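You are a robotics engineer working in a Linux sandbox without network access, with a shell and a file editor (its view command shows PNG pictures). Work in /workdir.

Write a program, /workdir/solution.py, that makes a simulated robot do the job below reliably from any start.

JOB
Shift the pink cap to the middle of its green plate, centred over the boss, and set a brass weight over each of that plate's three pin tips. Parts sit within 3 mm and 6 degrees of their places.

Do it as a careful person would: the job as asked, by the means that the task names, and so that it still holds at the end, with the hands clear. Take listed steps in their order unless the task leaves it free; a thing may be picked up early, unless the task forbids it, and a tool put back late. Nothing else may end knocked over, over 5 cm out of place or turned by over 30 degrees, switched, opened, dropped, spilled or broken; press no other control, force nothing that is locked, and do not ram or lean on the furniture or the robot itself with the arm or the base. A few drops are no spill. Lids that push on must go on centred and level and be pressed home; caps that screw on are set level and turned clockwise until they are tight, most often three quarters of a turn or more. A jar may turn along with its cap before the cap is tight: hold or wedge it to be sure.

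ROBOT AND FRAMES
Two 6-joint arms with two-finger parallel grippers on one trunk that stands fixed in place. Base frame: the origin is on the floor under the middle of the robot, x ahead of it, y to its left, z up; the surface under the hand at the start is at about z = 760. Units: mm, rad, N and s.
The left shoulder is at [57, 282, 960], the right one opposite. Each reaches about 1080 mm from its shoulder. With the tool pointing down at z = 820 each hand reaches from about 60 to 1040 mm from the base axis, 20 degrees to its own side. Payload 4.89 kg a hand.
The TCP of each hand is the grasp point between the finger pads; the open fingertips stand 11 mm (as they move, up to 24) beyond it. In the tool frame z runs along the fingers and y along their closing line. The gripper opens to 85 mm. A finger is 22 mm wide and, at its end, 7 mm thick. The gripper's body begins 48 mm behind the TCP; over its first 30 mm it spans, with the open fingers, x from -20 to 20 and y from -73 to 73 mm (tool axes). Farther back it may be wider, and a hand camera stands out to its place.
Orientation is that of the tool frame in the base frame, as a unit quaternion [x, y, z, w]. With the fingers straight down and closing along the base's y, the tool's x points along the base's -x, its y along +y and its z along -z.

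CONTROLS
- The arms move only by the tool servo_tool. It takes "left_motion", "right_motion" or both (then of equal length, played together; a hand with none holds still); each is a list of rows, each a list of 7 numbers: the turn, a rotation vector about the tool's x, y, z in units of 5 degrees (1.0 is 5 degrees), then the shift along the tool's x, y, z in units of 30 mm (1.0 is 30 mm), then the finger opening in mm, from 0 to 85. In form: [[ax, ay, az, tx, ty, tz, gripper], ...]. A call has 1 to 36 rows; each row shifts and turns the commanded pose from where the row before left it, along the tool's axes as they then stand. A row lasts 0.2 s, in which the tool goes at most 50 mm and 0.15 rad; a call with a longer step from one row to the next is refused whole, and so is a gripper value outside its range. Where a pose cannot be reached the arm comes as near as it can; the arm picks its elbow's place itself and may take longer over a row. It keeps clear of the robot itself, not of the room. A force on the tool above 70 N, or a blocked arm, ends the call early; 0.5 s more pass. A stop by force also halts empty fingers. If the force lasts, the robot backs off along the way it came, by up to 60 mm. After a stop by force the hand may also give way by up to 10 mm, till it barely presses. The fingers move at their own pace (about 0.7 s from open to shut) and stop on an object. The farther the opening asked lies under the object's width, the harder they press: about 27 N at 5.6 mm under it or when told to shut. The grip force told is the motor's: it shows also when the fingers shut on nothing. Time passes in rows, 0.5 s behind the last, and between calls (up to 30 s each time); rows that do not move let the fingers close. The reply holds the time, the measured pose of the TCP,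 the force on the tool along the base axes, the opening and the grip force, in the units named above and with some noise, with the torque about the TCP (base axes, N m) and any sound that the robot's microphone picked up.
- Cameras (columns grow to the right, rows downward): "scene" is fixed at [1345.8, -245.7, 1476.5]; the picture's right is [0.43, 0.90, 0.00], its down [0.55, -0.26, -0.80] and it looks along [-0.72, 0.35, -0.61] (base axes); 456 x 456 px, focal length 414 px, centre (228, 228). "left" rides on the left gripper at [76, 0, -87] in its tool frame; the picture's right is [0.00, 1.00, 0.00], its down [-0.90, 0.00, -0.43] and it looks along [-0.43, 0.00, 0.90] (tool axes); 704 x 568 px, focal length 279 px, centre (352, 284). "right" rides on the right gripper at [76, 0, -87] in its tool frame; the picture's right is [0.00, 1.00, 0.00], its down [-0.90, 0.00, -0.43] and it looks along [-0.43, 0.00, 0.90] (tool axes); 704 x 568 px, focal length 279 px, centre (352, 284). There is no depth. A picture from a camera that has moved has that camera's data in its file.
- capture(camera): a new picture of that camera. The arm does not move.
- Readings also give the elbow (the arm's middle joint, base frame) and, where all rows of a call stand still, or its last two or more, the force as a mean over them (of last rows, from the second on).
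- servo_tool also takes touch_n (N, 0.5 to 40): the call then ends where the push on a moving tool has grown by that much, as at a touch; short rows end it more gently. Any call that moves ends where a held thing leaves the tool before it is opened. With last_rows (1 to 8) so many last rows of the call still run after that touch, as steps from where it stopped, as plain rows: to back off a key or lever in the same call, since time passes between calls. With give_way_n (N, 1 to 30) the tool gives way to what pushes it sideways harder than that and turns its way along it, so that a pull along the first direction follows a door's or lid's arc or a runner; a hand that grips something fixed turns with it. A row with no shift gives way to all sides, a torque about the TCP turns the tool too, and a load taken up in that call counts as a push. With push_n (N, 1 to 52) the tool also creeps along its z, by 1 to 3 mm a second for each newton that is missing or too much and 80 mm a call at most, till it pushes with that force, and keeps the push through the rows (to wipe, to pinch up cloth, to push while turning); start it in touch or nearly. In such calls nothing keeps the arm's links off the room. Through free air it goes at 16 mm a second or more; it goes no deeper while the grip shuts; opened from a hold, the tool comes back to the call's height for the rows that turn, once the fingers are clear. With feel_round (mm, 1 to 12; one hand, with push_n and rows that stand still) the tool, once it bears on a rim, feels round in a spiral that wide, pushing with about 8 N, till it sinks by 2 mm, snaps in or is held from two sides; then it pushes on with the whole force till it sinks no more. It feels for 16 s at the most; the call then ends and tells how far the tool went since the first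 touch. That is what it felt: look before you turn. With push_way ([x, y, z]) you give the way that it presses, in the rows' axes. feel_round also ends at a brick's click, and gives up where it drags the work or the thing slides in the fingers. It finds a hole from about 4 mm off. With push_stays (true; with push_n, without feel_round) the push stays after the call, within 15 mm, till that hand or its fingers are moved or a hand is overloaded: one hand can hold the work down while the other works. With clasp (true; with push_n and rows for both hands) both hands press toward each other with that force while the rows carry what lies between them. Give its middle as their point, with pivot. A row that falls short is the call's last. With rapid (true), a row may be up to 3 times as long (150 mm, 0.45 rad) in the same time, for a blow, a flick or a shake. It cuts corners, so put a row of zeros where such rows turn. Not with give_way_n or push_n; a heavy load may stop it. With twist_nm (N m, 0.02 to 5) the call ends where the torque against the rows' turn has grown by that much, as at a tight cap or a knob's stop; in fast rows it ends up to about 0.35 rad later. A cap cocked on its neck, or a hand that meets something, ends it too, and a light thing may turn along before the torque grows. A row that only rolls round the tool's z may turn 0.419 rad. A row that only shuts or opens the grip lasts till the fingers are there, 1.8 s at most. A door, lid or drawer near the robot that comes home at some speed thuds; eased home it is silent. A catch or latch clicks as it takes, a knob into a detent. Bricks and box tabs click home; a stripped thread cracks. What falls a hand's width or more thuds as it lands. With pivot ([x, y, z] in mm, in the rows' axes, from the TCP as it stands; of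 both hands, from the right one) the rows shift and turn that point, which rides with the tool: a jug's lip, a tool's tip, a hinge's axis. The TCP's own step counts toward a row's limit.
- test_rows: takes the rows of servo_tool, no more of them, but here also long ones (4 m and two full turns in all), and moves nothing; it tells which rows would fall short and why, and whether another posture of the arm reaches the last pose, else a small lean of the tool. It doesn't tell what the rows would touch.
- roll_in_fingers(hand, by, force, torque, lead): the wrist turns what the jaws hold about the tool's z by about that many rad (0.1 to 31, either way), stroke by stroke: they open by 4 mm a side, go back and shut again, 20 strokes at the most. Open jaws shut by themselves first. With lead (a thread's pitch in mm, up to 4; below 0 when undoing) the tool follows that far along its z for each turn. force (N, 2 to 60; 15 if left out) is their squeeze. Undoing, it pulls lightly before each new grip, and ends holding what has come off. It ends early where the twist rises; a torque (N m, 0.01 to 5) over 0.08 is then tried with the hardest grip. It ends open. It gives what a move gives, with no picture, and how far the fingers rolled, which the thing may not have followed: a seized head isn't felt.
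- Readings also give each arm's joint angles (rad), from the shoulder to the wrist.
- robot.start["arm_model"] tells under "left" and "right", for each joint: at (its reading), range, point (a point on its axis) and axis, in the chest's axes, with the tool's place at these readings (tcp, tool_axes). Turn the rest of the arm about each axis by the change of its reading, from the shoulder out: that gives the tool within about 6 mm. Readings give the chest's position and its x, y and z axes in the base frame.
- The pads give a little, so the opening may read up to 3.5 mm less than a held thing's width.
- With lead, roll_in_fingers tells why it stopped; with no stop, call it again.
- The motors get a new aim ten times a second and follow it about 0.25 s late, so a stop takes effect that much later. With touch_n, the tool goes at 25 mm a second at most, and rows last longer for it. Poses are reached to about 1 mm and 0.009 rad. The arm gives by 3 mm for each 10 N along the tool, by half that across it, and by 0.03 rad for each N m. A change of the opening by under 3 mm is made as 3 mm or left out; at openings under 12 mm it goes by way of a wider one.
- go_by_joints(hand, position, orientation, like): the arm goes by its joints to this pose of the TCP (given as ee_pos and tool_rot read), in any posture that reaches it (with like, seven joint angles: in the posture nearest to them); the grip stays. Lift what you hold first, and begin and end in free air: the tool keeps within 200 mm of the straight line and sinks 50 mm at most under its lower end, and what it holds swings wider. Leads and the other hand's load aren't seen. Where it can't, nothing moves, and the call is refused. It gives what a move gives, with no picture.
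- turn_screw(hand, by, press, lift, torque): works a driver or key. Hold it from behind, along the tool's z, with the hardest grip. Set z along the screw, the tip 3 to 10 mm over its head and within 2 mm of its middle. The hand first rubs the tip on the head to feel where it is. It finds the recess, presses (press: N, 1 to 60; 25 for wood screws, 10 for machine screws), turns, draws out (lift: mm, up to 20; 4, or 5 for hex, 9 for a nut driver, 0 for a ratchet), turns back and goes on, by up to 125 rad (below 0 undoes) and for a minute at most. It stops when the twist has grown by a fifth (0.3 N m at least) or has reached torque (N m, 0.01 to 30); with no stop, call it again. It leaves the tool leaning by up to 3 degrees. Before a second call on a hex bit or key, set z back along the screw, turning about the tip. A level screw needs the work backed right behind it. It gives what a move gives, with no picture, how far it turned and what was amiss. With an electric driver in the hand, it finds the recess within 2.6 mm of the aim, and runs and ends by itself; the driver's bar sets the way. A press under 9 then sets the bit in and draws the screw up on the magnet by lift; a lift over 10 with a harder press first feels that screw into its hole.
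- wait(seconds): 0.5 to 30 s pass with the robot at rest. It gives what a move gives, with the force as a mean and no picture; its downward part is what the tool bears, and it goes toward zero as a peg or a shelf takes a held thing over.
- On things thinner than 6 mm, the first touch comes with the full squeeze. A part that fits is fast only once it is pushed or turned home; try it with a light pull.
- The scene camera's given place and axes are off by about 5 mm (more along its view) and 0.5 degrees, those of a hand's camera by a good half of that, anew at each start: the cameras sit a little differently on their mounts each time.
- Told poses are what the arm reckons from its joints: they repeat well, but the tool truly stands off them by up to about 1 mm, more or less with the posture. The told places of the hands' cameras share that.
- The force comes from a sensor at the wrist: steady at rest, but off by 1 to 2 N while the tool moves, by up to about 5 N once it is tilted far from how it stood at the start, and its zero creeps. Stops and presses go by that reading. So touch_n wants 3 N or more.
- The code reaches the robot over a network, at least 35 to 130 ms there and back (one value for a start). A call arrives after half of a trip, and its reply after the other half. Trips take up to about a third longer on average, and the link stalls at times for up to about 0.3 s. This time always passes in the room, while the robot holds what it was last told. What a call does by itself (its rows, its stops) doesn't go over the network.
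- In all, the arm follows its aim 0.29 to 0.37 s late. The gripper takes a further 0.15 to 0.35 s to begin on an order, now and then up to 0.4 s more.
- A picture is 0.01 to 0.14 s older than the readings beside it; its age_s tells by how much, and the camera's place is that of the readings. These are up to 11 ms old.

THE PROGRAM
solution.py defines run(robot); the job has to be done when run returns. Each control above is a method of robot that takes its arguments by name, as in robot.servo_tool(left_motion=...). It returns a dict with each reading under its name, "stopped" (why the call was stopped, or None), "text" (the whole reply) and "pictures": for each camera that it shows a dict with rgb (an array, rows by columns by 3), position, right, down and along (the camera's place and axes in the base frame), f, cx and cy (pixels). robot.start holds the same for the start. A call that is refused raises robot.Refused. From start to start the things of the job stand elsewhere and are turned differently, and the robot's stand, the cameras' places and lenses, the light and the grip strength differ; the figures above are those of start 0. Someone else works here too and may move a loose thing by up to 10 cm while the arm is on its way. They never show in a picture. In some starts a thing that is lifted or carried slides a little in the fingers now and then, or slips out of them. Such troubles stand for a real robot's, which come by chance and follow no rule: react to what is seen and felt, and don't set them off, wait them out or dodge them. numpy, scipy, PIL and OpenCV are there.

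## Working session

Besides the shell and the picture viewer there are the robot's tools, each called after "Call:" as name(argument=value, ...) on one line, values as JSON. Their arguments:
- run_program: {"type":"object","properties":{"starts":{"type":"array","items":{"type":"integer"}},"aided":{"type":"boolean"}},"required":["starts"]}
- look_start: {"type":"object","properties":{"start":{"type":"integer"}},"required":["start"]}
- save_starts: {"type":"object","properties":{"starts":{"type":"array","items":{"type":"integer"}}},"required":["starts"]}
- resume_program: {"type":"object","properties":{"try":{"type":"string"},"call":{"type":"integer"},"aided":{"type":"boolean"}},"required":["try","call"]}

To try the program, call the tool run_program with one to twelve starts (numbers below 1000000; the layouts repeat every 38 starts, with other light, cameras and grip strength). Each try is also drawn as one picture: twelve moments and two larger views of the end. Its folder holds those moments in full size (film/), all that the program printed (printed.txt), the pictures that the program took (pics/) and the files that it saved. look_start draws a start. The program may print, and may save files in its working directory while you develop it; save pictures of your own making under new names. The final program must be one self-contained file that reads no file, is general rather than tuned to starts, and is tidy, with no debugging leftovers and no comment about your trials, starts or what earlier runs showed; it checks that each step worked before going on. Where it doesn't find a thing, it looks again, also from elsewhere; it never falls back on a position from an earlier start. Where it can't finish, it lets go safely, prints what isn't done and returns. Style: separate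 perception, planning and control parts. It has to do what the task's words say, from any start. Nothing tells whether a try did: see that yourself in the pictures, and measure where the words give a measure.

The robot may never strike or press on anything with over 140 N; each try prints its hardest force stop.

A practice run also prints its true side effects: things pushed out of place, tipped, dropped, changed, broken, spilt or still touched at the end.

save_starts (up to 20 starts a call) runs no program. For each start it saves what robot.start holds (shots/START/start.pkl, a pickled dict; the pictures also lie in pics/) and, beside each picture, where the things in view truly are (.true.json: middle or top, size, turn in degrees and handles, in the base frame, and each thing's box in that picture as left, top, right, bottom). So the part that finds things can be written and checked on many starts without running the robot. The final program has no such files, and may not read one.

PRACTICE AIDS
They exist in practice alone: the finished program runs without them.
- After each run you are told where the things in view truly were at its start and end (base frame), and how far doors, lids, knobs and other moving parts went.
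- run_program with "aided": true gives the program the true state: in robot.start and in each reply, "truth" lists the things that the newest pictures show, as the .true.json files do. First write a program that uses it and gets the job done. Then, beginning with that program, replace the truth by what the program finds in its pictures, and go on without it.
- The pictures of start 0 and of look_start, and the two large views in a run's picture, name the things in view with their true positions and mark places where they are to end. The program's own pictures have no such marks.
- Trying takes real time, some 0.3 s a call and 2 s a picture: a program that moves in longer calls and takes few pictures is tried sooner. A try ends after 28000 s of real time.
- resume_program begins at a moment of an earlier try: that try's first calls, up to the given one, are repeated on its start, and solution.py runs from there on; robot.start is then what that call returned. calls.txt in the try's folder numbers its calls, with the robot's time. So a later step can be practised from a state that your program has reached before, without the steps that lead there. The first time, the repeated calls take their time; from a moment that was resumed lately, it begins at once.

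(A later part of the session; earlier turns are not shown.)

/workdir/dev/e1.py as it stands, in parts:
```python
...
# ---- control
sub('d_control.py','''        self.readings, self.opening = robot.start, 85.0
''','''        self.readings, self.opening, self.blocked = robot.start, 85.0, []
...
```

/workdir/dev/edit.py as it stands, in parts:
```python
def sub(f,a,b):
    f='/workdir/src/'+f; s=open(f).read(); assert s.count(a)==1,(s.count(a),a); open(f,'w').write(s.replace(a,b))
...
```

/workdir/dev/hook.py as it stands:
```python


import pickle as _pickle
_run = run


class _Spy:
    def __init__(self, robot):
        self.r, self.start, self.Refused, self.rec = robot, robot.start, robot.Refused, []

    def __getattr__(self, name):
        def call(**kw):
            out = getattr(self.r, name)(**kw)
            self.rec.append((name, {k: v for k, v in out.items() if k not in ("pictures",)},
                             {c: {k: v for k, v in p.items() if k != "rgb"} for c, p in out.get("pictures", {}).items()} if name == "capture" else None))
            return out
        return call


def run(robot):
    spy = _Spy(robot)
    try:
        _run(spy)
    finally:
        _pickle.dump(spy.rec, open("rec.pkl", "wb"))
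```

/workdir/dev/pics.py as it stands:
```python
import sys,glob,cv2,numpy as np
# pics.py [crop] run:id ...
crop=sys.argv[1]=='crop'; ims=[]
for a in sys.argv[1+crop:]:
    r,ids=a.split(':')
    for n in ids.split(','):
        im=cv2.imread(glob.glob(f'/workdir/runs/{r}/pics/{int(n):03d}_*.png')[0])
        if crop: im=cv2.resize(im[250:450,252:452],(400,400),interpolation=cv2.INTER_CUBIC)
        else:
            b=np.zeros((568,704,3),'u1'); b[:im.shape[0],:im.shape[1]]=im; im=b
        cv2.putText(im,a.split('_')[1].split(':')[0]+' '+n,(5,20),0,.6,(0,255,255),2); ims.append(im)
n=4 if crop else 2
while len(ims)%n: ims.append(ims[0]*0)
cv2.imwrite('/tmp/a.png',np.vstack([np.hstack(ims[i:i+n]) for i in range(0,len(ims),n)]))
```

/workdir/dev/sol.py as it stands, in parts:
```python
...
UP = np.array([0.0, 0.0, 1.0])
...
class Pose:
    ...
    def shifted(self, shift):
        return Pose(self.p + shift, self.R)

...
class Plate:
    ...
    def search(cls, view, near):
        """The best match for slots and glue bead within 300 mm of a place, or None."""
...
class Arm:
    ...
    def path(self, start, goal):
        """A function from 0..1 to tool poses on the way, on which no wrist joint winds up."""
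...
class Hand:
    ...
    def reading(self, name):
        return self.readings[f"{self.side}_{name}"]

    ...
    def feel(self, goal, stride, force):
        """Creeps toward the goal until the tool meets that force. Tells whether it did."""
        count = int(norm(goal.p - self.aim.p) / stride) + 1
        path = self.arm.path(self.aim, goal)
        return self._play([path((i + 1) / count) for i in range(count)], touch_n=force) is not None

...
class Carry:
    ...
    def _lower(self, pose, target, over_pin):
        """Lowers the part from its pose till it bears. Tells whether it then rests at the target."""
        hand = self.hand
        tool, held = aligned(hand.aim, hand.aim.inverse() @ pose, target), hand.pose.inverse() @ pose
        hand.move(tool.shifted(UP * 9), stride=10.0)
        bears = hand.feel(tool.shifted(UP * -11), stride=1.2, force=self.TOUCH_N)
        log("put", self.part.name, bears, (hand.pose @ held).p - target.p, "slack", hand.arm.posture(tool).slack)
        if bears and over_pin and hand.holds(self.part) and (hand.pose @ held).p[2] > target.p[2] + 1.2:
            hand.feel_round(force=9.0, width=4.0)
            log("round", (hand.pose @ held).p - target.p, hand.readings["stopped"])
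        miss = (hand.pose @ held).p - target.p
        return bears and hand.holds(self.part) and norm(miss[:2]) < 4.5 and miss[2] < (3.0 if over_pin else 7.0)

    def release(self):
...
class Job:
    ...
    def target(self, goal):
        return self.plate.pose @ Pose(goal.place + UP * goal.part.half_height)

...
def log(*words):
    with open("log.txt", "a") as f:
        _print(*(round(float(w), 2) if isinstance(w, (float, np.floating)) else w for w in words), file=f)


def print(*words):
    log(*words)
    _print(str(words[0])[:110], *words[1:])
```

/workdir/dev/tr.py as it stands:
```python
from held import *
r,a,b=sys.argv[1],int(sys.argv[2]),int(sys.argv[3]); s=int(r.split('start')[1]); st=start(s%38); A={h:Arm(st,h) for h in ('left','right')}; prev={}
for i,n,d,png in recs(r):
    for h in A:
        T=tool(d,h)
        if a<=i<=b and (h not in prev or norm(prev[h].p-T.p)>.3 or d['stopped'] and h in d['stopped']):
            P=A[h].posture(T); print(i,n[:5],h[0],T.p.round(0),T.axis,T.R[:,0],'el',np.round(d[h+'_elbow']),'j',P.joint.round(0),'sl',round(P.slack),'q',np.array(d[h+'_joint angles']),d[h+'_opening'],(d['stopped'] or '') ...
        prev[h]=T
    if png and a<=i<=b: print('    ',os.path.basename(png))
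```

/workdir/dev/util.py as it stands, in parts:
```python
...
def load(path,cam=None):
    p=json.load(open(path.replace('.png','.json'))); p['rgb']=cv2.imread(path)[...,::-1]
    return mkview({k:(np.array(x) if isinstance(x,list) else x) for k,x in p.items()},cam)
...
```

Call:
run_program(starts=[5,9,11,12], aided=true)

```text
start 5: the program ran to its end; ended at 413 s after 191 calls; force stops 0; side effects: none; picture: runs/022_start5/film.png
truly, at the start (base frame, mm): pink cap middle [821.0, 133.0, 817.0], turned 167.0 degrees; brass weight middle [570.0, -230.0, 775.0], turned 162.0 degrees; brass weight middle [453.0, -263.0, 775.0], turned -114.0 degrees; brass weight middle [527.0, -278.0, 775.0], turned -121.0 degrees; batch card middle [615.0, 135.0, 760.0], its own corners [[558.0, 65.0, 760.0], [662.0, 57.0, 760.0], [673.0, 205.0, 760.0], [568.0, 212.0, 760.0]], 100% lying open; sponge middle [610.0, -420.0, 776.0]; ink pad middle [615.0, 295.0, 768.0], turned -90.0 degrees; hex key middle [600.0, -35.0, 762.0], turned -65.0 degrees; sample cup middle [660.0, -610.0, 793.0], turned -90.0 degrees; bench scale tare button middle [751.0, -546.0, 779.0], slid to -0.0 (shut 0.0, open 2.0); rubber stamp middle [635.0, 410.0, 799.0], turned -85.0 degrees; bench scale middle [850.0, -475.0, 769.0], turned -90.0 degrees; blank left-hand green plate middle [823.0, -211.0, 767.0], turned -88.0 degrees; glued left-hand green plate middle [967.0, 126.0, 805.0], turned -90.0 degrees; sample cup middle [700.0, -695.0, 793.0], turned -90.0 degrees
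truly, at the end (base frame, mm): pink cap middle [931.0, 124.0, 815.0], turned 165.0 degrees; brass weight middle [1028.0, 30.0, 817.0], turned -20.0 degrees; brass weight middle [817.0, 30.0, 817.0], turned -82.0 degrees; brass weight middle [1028.0, 148.0, 817.0], turned 87.0 degrees; scrap tin middle [585.0, -785.0, 785.0], turned -90.0 degrees; sample cup middle [660.0, -610.0, 793.0], turned -90.0 degrees
truly, parts that move: bench scale tare button slides from 0 (shut) to 2 (open) mm: -0 at the start, -0 to -0 on the way, -0 at the end; short fixture drawer slides from 0 (shut) to 420 (open) mm: 0 at the start, 0 to 0 on the way, 0 at the end
Trouble: the held thing left the tool (test).
Trouble: the weight is no longer where it was seen.
Trouble: the held thing left the tool (test).
Trouble: the left hand did not get where it was sent.
Trouble: stopped in row 7 (left hand): the held thing left the tool; the commanded pose is now the measured on
Trouble: the held thing left the tool (test).
Done: the cap and the three weights are in place.

start 9: the program ran to its end; ended at 957 s after 406 calls; force stops 0; side effects: none; picture: runs/022_start9/film.png
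truly, at the start (base frame, mm): pink cap middle [783.0, 151.0, 817.0], turned 152.0 degrees; brass weight middle [549.0, -195.0, 775.0], turned -47.0 degrees; brass weight middle [540.0, -108.0, 775.0], turned 149.0 degrees; brass weight middle [430.0, -72.0, 775.0], turned 168.0 degrees; batch card middle [565.0, 185.0, 760.0], its own corners [[508.0, 115.0, 760.0], [612.0, 107.0, 760.0], [623.0, 255.0, 760.0], [518.0, 262.0, 760.0]], 100% lying open; sponge middle [560.0, -370.0, 776.0]; ink pad middle [565.0, 345.0, 768.0], turned -90.0 degrees; rubber stamp middle [585.0, 460.0, 799.0], turned -85.0 degrees; hex key middle [550.0, 15.0, 762.0], turned -65.0 degrees; blank left-hand green plate middle [773.0, -161.0, 767.0], turned -88.0 degrees; bench scale tare button middle [701.0, -496.0, 779.0], slid to -0.0 (shut 0.0, open 2.0); sample cup middle [610.0, -560.0, 793.0], turned -90.0 degrees; bench scale middle [800.0, -425.0, 769.0], turned -90.0 degrees; glued left-hand green plate middle [917.0, 176.0, 805.0], turned -90.0 degrees
truly, at the end (base frame, mm): pink cap middle [882.0, 175.0, 815.0], turned 158.0 degrees; brass weight middle [767.0, 81.0, 817.0], turned -86.0 degrees; brass weight middle [978.0, 81.0, 817.0], turned -179.0 degrees; brass weight middle [1045.0, 184.0, 772.0], turned -93.0 degrees; scrap tin middle [535.0, -735.0, 785.0], turned -90.0 degrees; sample cup middle [610.0, -560.0, 793.0], turned -90.0 degrees; rubber stamp middle [585.0, 460.0, 799.0], turned -85.0 degrees; sample cup middle [650.0, -645.0, 793.0], turned -90.0 degrees; stick pot middle [650.0, -750.0, 797.0], turned -90.0 degrees
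truly, parts that move: bench scale tare button slides from 0 (shut) to 2 (open) mm: -0 at the start, -0 to -0 on the way, -0 at the end; short fixture drawer slides from 0 (shut) to 420 (open) mm: 0 at the start, 0 to 0 on the way, 0 at the end
Trouble: stopped in row 5 (left hand): the held thing left the tool; the commanded pose is now the measured on
Trouble: the held thing left the tool (test).
Trouble: stopped in row 8 (left hand): the held thing left the tool; the commanded pose is now the measured on
Trouble: stopped in row 4 (left hand): the held thing left the tool; the commanded pose is now the measured on
Trouble: the held thing left the tool (test).
There is no weight that can be taken.
There is no weight that can be taken.
Not done: a weight over the pin of the far side.

start 11: the program ran to its end; ended at 381 s after 165 calls; force stops 0; side effects: none; picture: runs/022_start11/film.png
truly, at the start (base frame, mm): pink cap middle [873.0, 129.0, 816.0], turned 22.0 degrees; brass weight middle [527.0, -229.0, 775.0], turned -92.0 degrees; brass weight middle [426.0, -33.0, 775.0], turned 69.0 degrees; brass weight middle [553.0, -132.0, 775.0], turned 48.0 degrees; sponge middle [560.0, -370.0, 776.0]; blank left-hand green plate middle [773.0, -161.0, 767.0], turned -88.0 degrees; ink pad middle [565.0, 345.0, 768.0], turned -90.0 degrees; batch card middle [565.0, 185.0, 760.0], its own corners [[508.0, 115.0, 760.0], [612.0, 107.0, 760.0], [623.0, 255.0, 760.0], [518.0, 262.0, 760.0]], 100% lying open; hex key middle [550.0, 15.0, 762.0], turned -65.0 degrees; rubber stamp middle [585.0, 460.0, 799.0], turned -85.0 degrees
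truly, at the end (base frame, mm): pink cap middle [882.0, 174.0, 815.0], turned 26.0 degrees; brass weight middle [977.0, 81.0, 817.0], turned -129.0 degrees; brass weight middle [767.0, 81.0, 817.0], turned 88.0 degrees; brass weight middle [978.0, 198.0, 817.0], turned 81.0 degrees; scrap tin middle [535.0, -735.0, 785.0], turned -90.0 degrees; sample cup middle [610.0, -560.0, 793.0], turned -90.0 degrees; sample cup middle [650.0, -645.0, 793.0], turned -90.0 degrees
truly, parts that move: short fixture drawer slides from 0 (shut) to 420 (open) mm: 0 at the start, 0 to 0.3 on the way, 0.3 at the end; bench scale tare button slides from 0 (shut) to 2 (open) mm: -0 at the start, -0 to -0 on the way, -0 at the end
Trouble: the held thing left the tool (test).
Done: the cap and the three weights are in place.

start 12: the program ran to its end; ended at 555 s after 284 calls; force stops 0; side effects: none; picture: runs/022_start12/film.png
truly, at the start (base frame, mm): pink cap middle [797.0, 122.0, 817.0], turned -67.0 degrees; brass weight middle [539.0, -205.0, 775.0], turned -14.0 degrees; brass weight middle [395.0, -29.0, 775.0], turned 66.0 degrees; brass weight middle [376.0, -137.0, 775.0], turned 16.0 degrees; batch card middle [565.0, 185.0, 760.0], its own corners [[508.0, 115.0, 760.0], [612.0, 107.0, 760.0], [623.0, 255.0, 760.0], [518.0, 262.0, 760.0]], 100% lying open; ink pad middle [565.0, 345.0, 768.0], turned -90.0 degrees; sponge middle [560.0, -370.0, 776.0]; hex key middle [550.0, 15.0, 762.0], turned -65.0 degrees; rubber stamp middle [585.0, 460.0, 799.0], turned -85.0 degrees; glued left-hand green plate middle [917.0, 176.0, 805.0], turned -90.0 degrees; blank left-hand green plate middle [773.0, -161.0, 767.0], turned -88.0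 degrees; short fixture drawer middle [891.0, 305.0, 750.0], slid to 0.0 (shut 0.0, open 420.0); bench scale tare button middle [701.0, -496.0, 779.0], slid to -0.0 (shut 0.0, open 2.0); sample cup middle [610.0, -560.0, 793.0], turned -90.0 degrees
truly, at the end (base frame, mm): pink cap middle [882.0, 174.0, 815.0], turned -39.0 degrees; brass weight middle [978.0, 80.0, 817.0], turned 21.0 degrees; brass weight middle [978.0, 198.0, 817.0], turned 56.0 degrees; scrap tin middle [535.0, -735.0, 785.0], turned -90.0 degrees; sample cup middle [610.0, -560.0, 793.0], turned -90.0 degrees; mixing stick middle [633.0, -750.0, 831.0], turned -90.0 degrees; rubber stamp middle [585.0, 460.0, 799.0], turned -85.0 degrees; sample cup middle [650.0, -645.0, 793.0], turned -90.0 degrees; stick pot middle [650.0, -750.0, 797.0], turned -90.0 degrees
truly, parts that move: short fixture drawer slides from 0 (shut) to 420 (open) mm: 0 at the start, 0 to 0 on the way, 0 at the end; bench scale tare button slides from 0 (shut) to 2 (open) mm: -0 at the start, -0 to -0 on the way, -0 at the end
Trouble: the held thing left the tool (test).
Trouble: the held thing left the tool (test).
There is no weight that can be taken.
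There is no weight that can be taken.
Not done: a weight over the near corner pin.
```

```bash
cd /workdir; for s in 5 9 12; do echo == $s; grep -E "DROP|Trouble|^move|round" runs/022_start$s/log.txt | cut -c1-200; done; cat runs/022_start*/log.txt | grep neighbour | awk '{print $2,$(NF)}' | sort -k1,1 -k2,2n | awk '{printf "%s%s ", substr($1,1,1),$2}'
```

```text
== 5
move left 5.06 [931.94 123.63 814.95] [-0.  0.  1.] pick [824.42 129.64 826.28] [ 0.13 -0.11 -0.98] [ 0.75 -0.63  0.17] put [ 0.13 -0.11 -0.98] [ 0.75 -0.64  0.17]
DROP at [936.39 120.04 845.04] [('p', [934.0, 124.0, 815.0], 0), ('b', [570.0, -230.0, 775.0], 0), ('b', [453.0, -263.0, 775.0], 0), ('b', [527.0, -278.0, 775.0], 0)]
Trouble: the held thing left the tool (test).
move left 6.5 [931.94 123.63 814.95] [-0.  0.  1.] pick [938.49 119.5  825.27] [ 0.13 -0.11 -0.98] [ 0.75 -0.63  0.17] put [ 0.13 -0.11 -0.98] [ 0.75 -0.64  0.17]
move left 2.28 [1028.52   29.9   816.95] [-0.  0.  1.] pick [ 522.38 -270.56  793.77] [ 0.32 -0.56 -0.77] [ 0.38 -0.66  0.64] put [ 0.57 -0.3  -0.77] [ 0.68 -0.36  0.64]
Trouble: the weight is no longer where it was seen.
move left 2.12 [1028.52   29.9   816.95] [-0.  0.  1.] pick [ 577.42 -225.53  793.61] [-0.52 -0.38 -0.77] [-0.62 -0.45  0.64] put [ 0.57 -0.3  -0.77] [ 0.68 -0.36  0.64]
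DROP at [ 712.39 -161.12  892.  ] [('p', [931.0, 124.0, 815.0], 0), ('b', [737.0, -180.0, 776.0], 90), ('b', [453.0, -263.0, 775.0], 0), ('b', [505.0, -200.0, 775.0], 0)]
Trouble: the held thing left the tool (test).
move left 6.47 [1028.52   29.9   816.95] [-0.  0.  1.] pick [ 719.12 -179.11  795.8 ] [ 0.57 -0.04 -0.82] [-0.82  0.06 -0.57] put [ 0.5  -0.65 -0.57] [ 0.35 -0.45  0.82]
round [ 0.12  0.6  -0.58] None
Trouble: the left hand did not get where it was sent.
move left 2.28 [1028.52   29.9   816.95] [-0.  0.  1.] pick [1019.92   34.01  835.81] [ 0.57 -0.3  -0.77] [ 0.68 -0.36  0.64] put [ 0.57 -0.3  -0.77] [ 0.68 -0.36  0.64]
move left 2.05 [1028.92  147.2   816.95] [-0.  0.  1.] pick [ 503.03 -192.22  794.6 ] [ 0.18 -0.55 -0.82] [ 0.25 -0.78  0.57] put [ 0.35 -0.45 -0.82] [ 0.5  -0.65  0.57]
Trouble: stopped in row 7 (left hand): the held thing left the tool; the commanded pose is now the measured one.
move left 2.05 [1028.92  147.2   816.95] [-0.  0.  1.] pick [ 502.65 -191.58  794.48] [ 0.18 -0.55 -0.82] [ 0.25 -0.78  0.57] put [ 0.35 -0.45 -0.82] [ 0.5  -0.65  0.57]
DROP at [757.37 -25.53 892.  ] [('p', [931.0, 124.0, 815.0], 0), ('b', [1028.0, 30.0, 817.0], 0), ('b', [453.0, -263.0, 775.0], 0), ('b', [657.0, -64.0, 772.0], 90)]
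Trouble: the held thing left the tool (test).
move left 6.91 [1028.92  147.2   816.95] [-0.  0.  1.] pick [645.04 -52.25 790.17] [ 0.47 -0.44 -0.77] [ 0.56 -0.53  0.64] put [ 0.72 -0.26 -0.64] [-0.6   0.22 -0.77]
round [3.38 1.71 0.73] stopped in row 4 (left hand): it sank and bears again, or is held from two sides; the commanded pose is now the measured one
move left 0.77 [816.82  30.92 816.95] [-0.  0.  1.] pick [ 453.29 -263.37  792.29] [-0. -0. -1.] [ 0.17 -0.98  0.  ] put [ 0. -0. -1.] [ 0.67 -0.75  0.  ]
== 9
move left 3.77 [882.52 173.9  815.66] [-0.  0.  1.] pick [783.32 151.54 827.16] [ 0.01 -0.05 -1.  ] [ 0.25 -0.97  0.05] put [ 0. -0. -1.] [ 0.76 -0.65  0.  ]
Trouble: stopped in row 5 (left hand): the held thing left the tool; the commanded pose is now the measured one.
move left 3.91 [882.52 173.9  815.66] [-0.  0.  1.] pick [785.21 153.89 825.27] [-0. -0. -1.] [ 0.77 -0.64  0.  ] put [ 0. -0. -1.] [ 0.76 -0.65  0.  ]
move left 1.49 [978.33  79.38 817.66] [-0.  0.  1.] pick [ 537.24 -102.5   795.12] [ 0.15 -0.31 -0.94] [ 0.41 -0.84  0.34] put [ 0.29 -0.18 -0.94] [ 0.79 -0.51  0.34]
move left 1.39 [979.69 196.67 817.66] [-0.  0.  1.] pick [427.97 -67.66 795.61] [ 0.1  -0.24 -0.97] [ 0.36 -0.9   0.26] put [ 0.21 -0.15 -0.97] [ 0.77 -0.58  0.26]
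DROP at [977.43 197.43 857.92] [('p', [882.0, 175.0, 815.0], 0), ('b', [549.0, -195.0, 775.0], 0), ('b', [978.0, 80.0, 817.0], 0), ('b', [1045.0, 184.0, 772.0], 90)]
Trouble: the held thing left the tool (test).
move left 1.39 [979.69 196.67 817.66] [-0.  0.  1.] pick [ 547.6  -190.03  795.56] [ 0.08 -0.25 -0.97] [ 0.3  -0.92  0.26] put [ 0.21 -0.15 -0.97] [ 0.77 -0.58  0.26]
Trouble: stopped in row 8 (left hand): the held thing left the tool; the commanded pose is now the measured one.
move left 6.62 [979.69 196.67 817.66] [-0.  0.  1.] pick [ 584.03 -131.15  790.92] [ 0.57 -0.01 -0.82] [-0.82  0.01 -0.57] put [ 0.08 -0.82 -0.57] [ 0.05 -0.57  0.82]
Trouble: stopped in row 4 (left hand): the held thing left the tool; the commanded pose is now the measured one.
move left 1.39 [979.69 196.67 817.66] [-0.  0.  1.] pick [ 596.84 -135.13  795.57] [ 0.11 -0.23 -0.97] [ 0.42 -0.87  0.26] put [ 0.21 -0.15 -0.97] [ 0.77 -0.58  0.26]
round [-1.96  0.04 -0.19] stopped in row 4 (left hand): it sank and bears again, or is held from two sides; the commanded pose is now the measured one
move left 1.61 [412.55 179.35 775.  ] [0. 0. 1.] pick [976.25 199.24 838.2 ] [ 0.21 -0.15 -0.97] [ 0.77 -0.58  0.26] put [-0.14 -0.21 -0.97] [-0.54 -0.8   0.26]
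move left 0.83 [766.65  82.14 817.66] [-0.  0.  1.] pick [414.4  177.17 792.26] [-0. -0. -1.] [ 0.67 -0.74 -0.  ] put [ 0. -0. -1.] [ 0.66 -0.75  0.  ]
DROP at [555.22 138.68 892.  ] [('p', [882.0, 175.0, 815.0], 0), ('b', [432.0, 201.0, 772.0], 90), ('b', [978.0, 81.0, 817.0], 0)]
Trouble: the held thing left the tool (test).
move right 6.46 [766.65  82.14 817.66] [-0.  0.  1.] pick [430.1  215.84 791.77] [ 0.11 -0.41 -0.91] [-0.23  0.88 -0.42] put [ 0.11  0.9  -0.42] [0.05 0.42 0.91]
== 12
move left 3.96 [882.21 173.71 815.16] [-0.  0.  1.] pick [797.29 122.07 824.79] [-0. -0. -1.] [ 0.44 -0.9   0.  ] put [ 0. -0. -1.] [ 0.8 -0.6  0. ]
move left 1.43 [977.81  78.98 817.16] [-0.  0.  1.] pick [ 536.63 -198.39  795.11] [ 0.11 -0.33 -0.94] [ 0.29 -0.89  0.34] put [ 0.29 -0.19 -0.94] [ 0.79 -0.51  0.34]
DROP at [ 666.77 -121.16  892.  ] [('p', [882.0, 174.0, 815.0], 0), ('b', [575.0, -184.0, 775.0], 0), ('b', [395.0, -29.0, 775.0], 0), ('b', [376.0, -137.0, 775.0], 0)]
Trouble: the held thing left the tool (test).
move left 1.43 [977.81  78.98 817.16] [-0.  0.  1.] pick [ 571.55 -178.2   794.82] [ 0.13 -0.32 -0.94] [ 0.35 -0.87  0.34] put [ 0.29 -0.19 -0.94] [ 0.79 -0.51  0.34]
move left 1.39 [979.44 196.27 817.16] [-0.  0.  1.] pick [393.2  -23.86 795.49] [ 0.1  -0.24 -0.97] [ 0.36 -0.9   0.26] put [ 0.21 -0.16 -0.97] [ 0.77 -0.58  0.26]
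DROP at [741.99 108.63 892.  ] [('p', [882.0, 174.0, 815.0], 0), ('b', [978.0, 80.0, 817.0], 0), ('b', [-16.0, 197.0, 61.0], 180), ('b', [376.0, -137.0, 775.0], 0)]
Trouble: the held thing left the tool (test).
move left 1.39 [979.44 196.27 817.16] [-0.  0.  1.] pick [ 373.56 -132.55  796.13] [ 0.06 -0.25 -0.97] [ 0.23 -0.94  0.26] put [ 0.21 -0.16 -0.97] [ 0.77 -0.58  0.26]
w0.02 w0.03 w0.06 w0.09 w0.14 w0.17 w0.17 w0.19 w0.24 w0.25 w0.28 w0.28 w0.28 w0.28 w0.29 w0.3 w0.31 w0.32 w0.35 w0.37 w0.38 w0.39 w0.41 w0.44 w0.47 w0.48 w0.51 w0.53 w0.54 w0.54 w0.58 w0.59 w0.63 w0.64 w0.65 w0.67 w0.67 w0.67 w0.68 w0.82 w0.82 w0.83 w0.92 w0.93 w0.95 w0.96 w1.01 w1.02 w1.06 w1.13 
```

```bash
cd /workdir/dev; cat rect.py | head -30; python tr.py 022_start12 1 14 | cut -c1-100; grep -n "neighbour" ../runs/022_start{5,9}/log.txt | awk '$NF>0.45 && $NF<0.8' | cut -c1-160
```

```text
import pickle,cv2,numpy as np,sys
def L(d,n): return list(pickle.load(open(f'{d}/cap_{n}.pkl','rb'))['pictures'].values())[0]
def rect(p,x0,x1,y0,y1,res,z=802):
    xs,ys=np.meshgrid(np.arange(x0,x1,res),np.arange(y0,y1,res),indexing='ij')
    X=np.stack([xs,ys,np.full_like(xs,z)],-1)-p['position']
    zz=X@p['along']
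    return cv2.remap(p['rgb'],(p['cx']+p['f']*(X@p['right'])/zz-.5).astype('f4'),(p['cy']+p['f']*(X@p['down'])/zz-.5).astype('f4'),cv2.INTER_CUBIC)
if __name__=='__main__':
    p=L('runs/005_start37',4)
    print({k:v for k,v in p.items() if k!='rgb'})
    cx,cy=876,176
    im=rect(p,cx-135,cx+135,cy-125,cy+125,.2)[...,::-1].copy()
    for t in range(-120,121,20):
        cv2.putText(im,str(t),(0,int((t+135)*5)+4),0,.4,(0,255,255),1); cv2.putText(im,str(t),(int((t+125)*5)-10,12),0,.4,(0,255,255),1)
    cv2.imwrite('/tmp/a.png',im)
1 servo l [ 600.  198. 1048.] [ 0. -0. -1.] [-1.  0. -0.] el [ 144.  400. 1376.] j [ 501.  214. 1290
1 servo r [ 360. -610. 1100.] [-0. -0. -1.] [-1.  0.  0.] el [ -29. -283. 1352.] j [ 302. -528. 1341
2 servo l [ 672.  230. 1000.] [ 0.36 -0.34 -0.87] [ 0.64 -0.59  0.5 ] el [ 149.  418. 1376.] j [ 491
     004_left.png
4 servo l [756. 273. 891.] [ 0.61 -0.47 -0.64] [ 0.51 -0.39  0.77] el [ 296.  457. 1311.] j [532. 37
     006_left.png
6 servo l [826. 219. 892.] [ 0.2  -0.16 -0.97] [ 0.77 -0.59  0.26] el [ 335.  402. 1283.] j [ 679.  
     009_left.png
8 servo l [902. 235. 891.] [-0.05 -0.16 -0.98] [-0.3  -0.94  0.17] el [ 427.  408. 1175.] j [ 815.  
     011_left.png
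10 servo l [910. 178. 891.] [ 0.26  0.03 -0.96] [-0.96 -0.12 -0.26] el [ 398.  364. 1211.] j [ 751. 
     014_left.png
12 servo l [802. 274. 892.] [ 0.37 -0.34 -0.87] [ 0.64 -0.59  0.5 ] el [ 301.  439. 1309.] j [ 620. 
     017_left.png
14 servo l [640.  97. 892.] [ 0.37 -0.33 -0.87] [ 0.64 -0.58  0.5 ] el [ 231.  376. 1347.] j [ 463. 
../runs/022_start5/log.txt:31:neighbour weight [ 503.45 -201.73  776.  ] 234.65 [ 505.35 -200.05  774.94] 0.63
../runs/022_start5/log.txt:32:neighbour weight [ 450.78 -265.44  776.  ] 298.7 [ 452.91 -263.37  774.95] 0.67
../runs/022_start5/log.txt:60:neighbour weight [ 452.56 -263.81  776.  ] 286.22 [ 452.15 -263.64  774.99] 0.54
../runs/022_start5/log.txt:62:neighbour weight [1079.88    9.82  776.  ] 428.94 [1028.79   29.32  816.99] 0.53
../runs/022_start9/log.txt:4:neighbour weight [ 549.16 -189.47  776.  ] 413.38 [ 546.87 -193.85  775.  ] 0.48
../runs/022_start9/log.txt:5:neighbour weight [ 536.46 -109.58  776.  ] 359.1 [ 538.38 -106.53  774.99] 0.67
../runs/022_start9/log.txt:6:neighbour weight [432.01 -66.55 776.  ] 413.36 [428.47 -69.65 774.99] 0.47
../runs/022_start9/log.txt:12:neighbour weight [ 535.92 -109.15  776.  ] 362.39 [ 538.23 -106.16  774.98] 0.65
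../runs/022_start9/log.txt:43:neighbour weight [1040.64   82.55  776.  ] 488.0 [983.15  78.21 817.1 ] 0.67
```

```bash
cd /workdir; python dev/pics.py 022_start12:4,6,9,11
```

```text
(no output)
```

View /tmp/a.png

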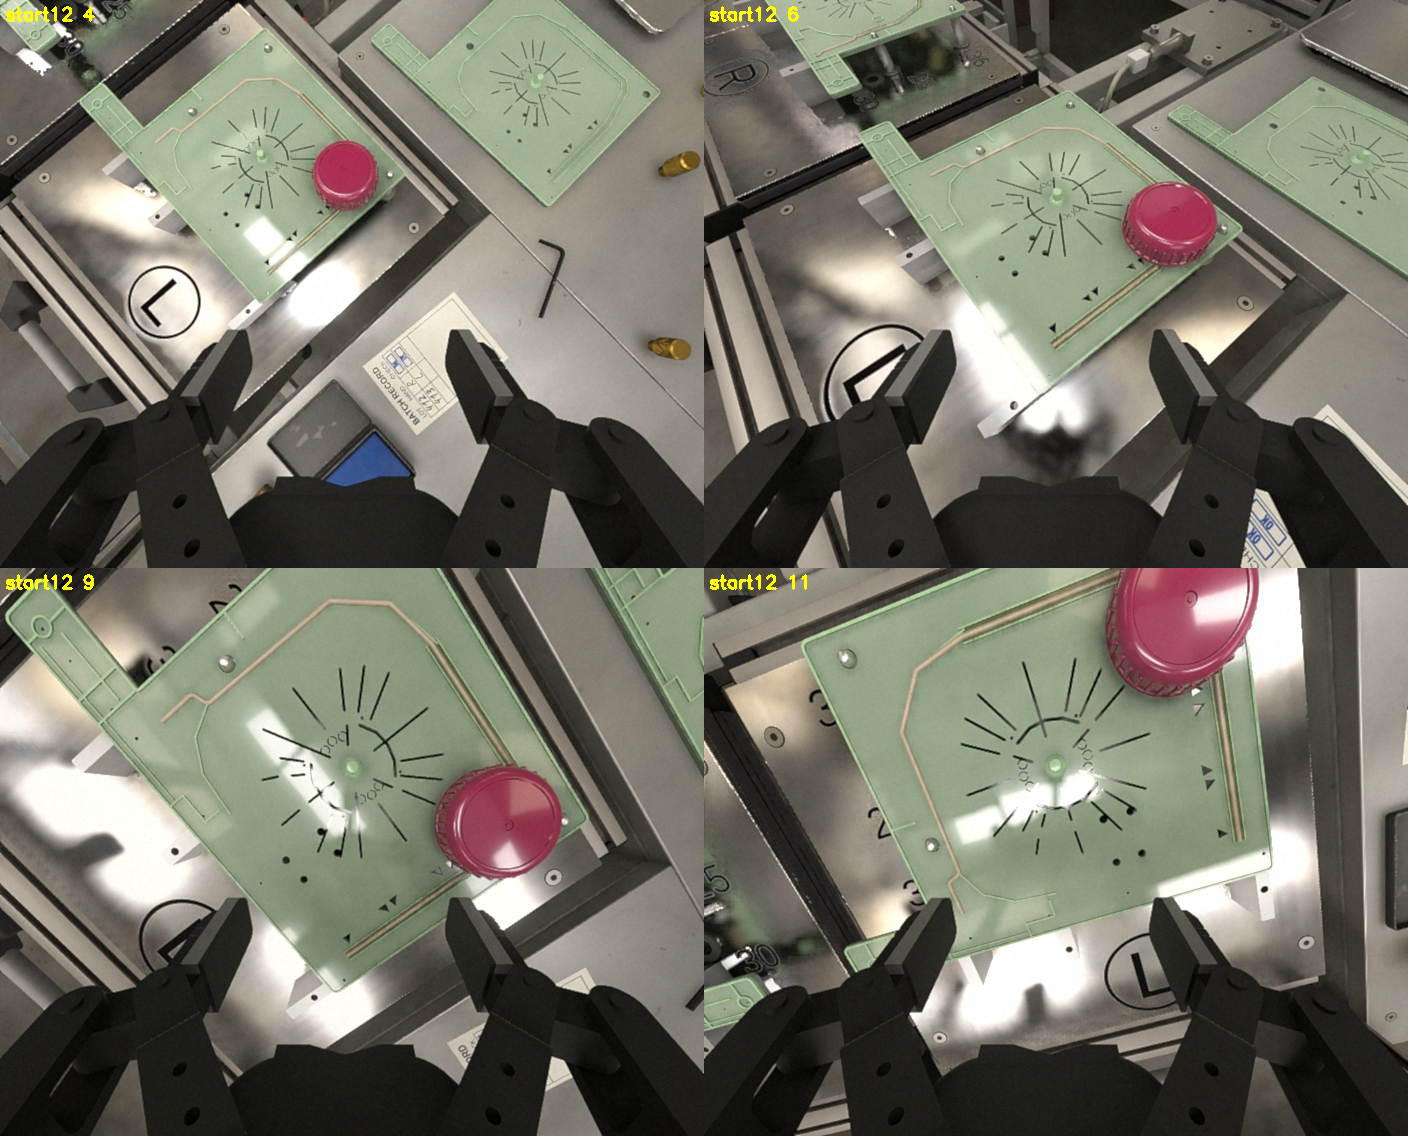

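```bash
cd /workdir/dev; cat > txt.py <<'EOF'
from held import *
r=sys.argv[1]; pat=sys.argv[2] if len(sys.argv)>2 else ''
import re
for rr in sorted(glob.glob(f'/workdir/runs/{r}*')):
  for i,(n,d,p) in enumerate(pickle.load(open(rr+'/rec.pkl','rb')),1):
    for l in d.get('text','').splitlines():
        if not re.match(r'(left|right)_|clock|chest|(left|right) joints allow|truth',l) and (re.search(pat,l) if pat else 'force on the tool changed' not in l and n!='capture'): print(os.path.basename(rr),i,n[:5],l[:230])
EOF
python txt.py 022 | head -40; grep -B6 -A3 "did not get" ../runs/022_start5/log.txt | cut -c1-200
```

```text
022_start11 153 servo the left tool went since the first touch: [-0.1, 1.9, -1.6]
022_start11 153 servo stopped in row 4 (left hand): it sank and bears again, or is held from two sides; the commanded pose is now the measured one
022_start12 91 servo heard: thud
022_start12 92 servo heard: thud, thud, thud, thud
022_start5 84 servo the left tool went since the first touch: [0.5, 1.2, -2.4]
022_start5 127 servo stopped in row 7 (left hand): the held thing left the tool; the commanded pose is now the measured one
022_start5 140 servo heard: thud
022_start5 159 servo the left tool went since the first touch: [2.0, 0.6, -1.8]
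022_start5 159 servo stopped in row 4 (left hand): it sank and bears again, or is held from two sides; the commanded pose is now the measured one
022_start9 24 servo stopped in row 5 (left hand): the held thing left the tool; the commanded pose is now the measured one
022_start9 104 servo stopped in row 8 (left hand): the held thing left the tool; the commanded pose is now the measured one
022_start9 117 servo stopped in row 4 (left hand): the held thing left the tool; the commanded pose is now the measured one
022_start9 134 servo the left tool went since the first touch: [-2.0, 0.4, 0.0]
022_start9 134 servo stopped in row 4 (left hand): it sank and bears again, or is held from two sides; the commanded pose is now the measured one
022_start9 245 servo heard: thud
neighbour weight [1111.49 -121.28  776.  ] 379.01 [1117.48 -119.58  775.  ] 0.02
move left 6.47 [1028.52   29.9   816.95] [-0.  0.  1.] pick [ 719.12 -179.11  795.8 ] [ 0.57 -0.04 -0.82] [-0.82  0.06 -0.57] put [ 0.5  -0.65 -0.57] [ 0.35 -0.45  0.82]
pick weight [ 0.41  0.45 -0.04] held [-2.77  0.21 25.55] planned [-3.38 -0.48 25.97] 23.8 32.9
slid [ 0.11 -0.18 -0.5 ] 0.0
put weight True [0.19 0.65 4.15] slack 35.22
round [ 0.12  0.6  -0.58] None
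Trouble: the left hand did not get where it was sent.
inspect weight [1013.8    44.7   776.49] [1026.8    29.73  824.  ] [1027.99   29.72  817.31] [-0. -0.  1.] 1.14
move left 2.28 [1028.52   29.9   816.95] [-0.  0.  1.] pick [1019.92   34.01  835.81] [ 0.57 -0.3  -0.77] [ 0.68 -0.36  0.64] put [ 0.57 -0.3  -0.77] [ 0.68 -0.36  0.64]
pick weight [ 0.83  0.75 -0.02] held [-6.65  0.09 18.98] planned [-5.18  1.05 19.81] 23.8 33.1
```

```bash
cd /workdir/dev; python tr.py 022_start5 80 89; python - <<'EOF'
import pickle
R=pickle.load(open('/workdir/runs/022_start5/rec.pkl','rb'))
for i in range(82,88): print(i+1,R[i][1]['clock'],R[i][1].get('left_contact_force'),R[i][1].get('left_ee_pos'))
EOF
```

```text
80 servo l [1017.   46.  854.] [ 0.5  -0.65 -0.57] [ 0.35 -0.45  0.82] el [ 471.  372. 1058.] j [824. 209. 922.] sl 35 q [0.1  1.34 0.   0.59 2.7  0.93 2.6 ] 23.8 
     102_left.png
82 servo l [1015.   45.  842.] [ 0.5  -0.65 -0.57] [ 0.35 -0.45  0.82] el [ 472.  372. 1053.] j [823. 209. 911.] sl 36 q [0.1  1.35 0.   0.59 2.72 0.93 2.6 ] 23.8 
83 servo l [1015.   47.  837.] [ 0.5  -0.65 -0.57] [ 0.35 -0.45  0.82] el [ 472.  372. 1051.] j [822. 210. 906.] sl 36 q [0.1  1.35 0.   0.6  2.73 0.93 2.6 ] 23.8 stopped in row 7 (left hand): the force on the tool changed by as much as w
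84 servo l [1016.   48.  832.] [ 0.46 -0.68 -0.57] [ 0.31 -0.48  0.82] el [ 475.  376. 1040.] j [830. 218. 904.] sl 30 q [0.09 1.38 0.   0.55 2.66 0.88 2.52] 23.8 
86 servo l [1014.   45.  867.] [ 0.46 -0.68 -0.57] [ 0.32 -0.48  0.82] el [ 470.  376. 1063.] j [829. 216. 939.] sl 32 q [0.09 1.33 0.   0.56 2.62 0.89 2.53] 37.4 
87 servo l [1014.   45.  852.] [ 0.46 -0.68 -0.58] [ 0.32 -0.48  0.82] el [ 472.  375. 1054.] j [829. 215. 924.] sl 32 q [0.09 1.35 0.   0.56 2.64 0.89 2.53] 37.4 
89 servo l [1014.   45.  891.] [ 0.46 -0.68 -0.57] [ 0.32 -0.48  0.82] el [ 467.  376. 1076.] j [829. 216. 963.] sl 32 q [0.09 1.29 0.   0.57 2.59 0.89 2.53] 37.4 
83 180.5 [-2.7, 1.2, -1.8] [1014.8, 46.7, 837.2]
84 198.1 [0.9, 3.8, 5.2] [1015.7, 47.5, 832.4]
85 200.5 [-2.3, 0.5, -1.6] [1015.7, 47.6, 832.5]
86 203.1 [-3.1, -0.3, -1.0] [1013.7, 44.7, 867.0]
87 205.1 [-1.9, 0.5, -0.3] [1013.8, 44.7, 851.5]
88 206.6 [-2.1, 0.6, -0.5] [1013.8, 44.7, 851.6]
```

```bash
cd /workdir/dev; cat > /tmp/e.py <<'EOF'
from edit import *
sub('d_control.py','''            log("round", (hand.pose @ held).p - target.p, hand.readings["stopped"])
''','''            log("round", (hand.pose @ held).p - target.p, hand.readings["stopped"])
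            bears = hand.feel(hand.aim.shifted(UP * -10), stride=1.2, force=self.TOUCH_N)
            log("round2", bears, (hand.pose @ held).p - target.p, hand.reading("contact_force"))
''')
EOF
PYTHONPATH=. python /tmp/e.py; cd ..; sh dev/build.sh; cat dev/sol.py dev/hook.py > solution.py
```

```text
(no output)
```

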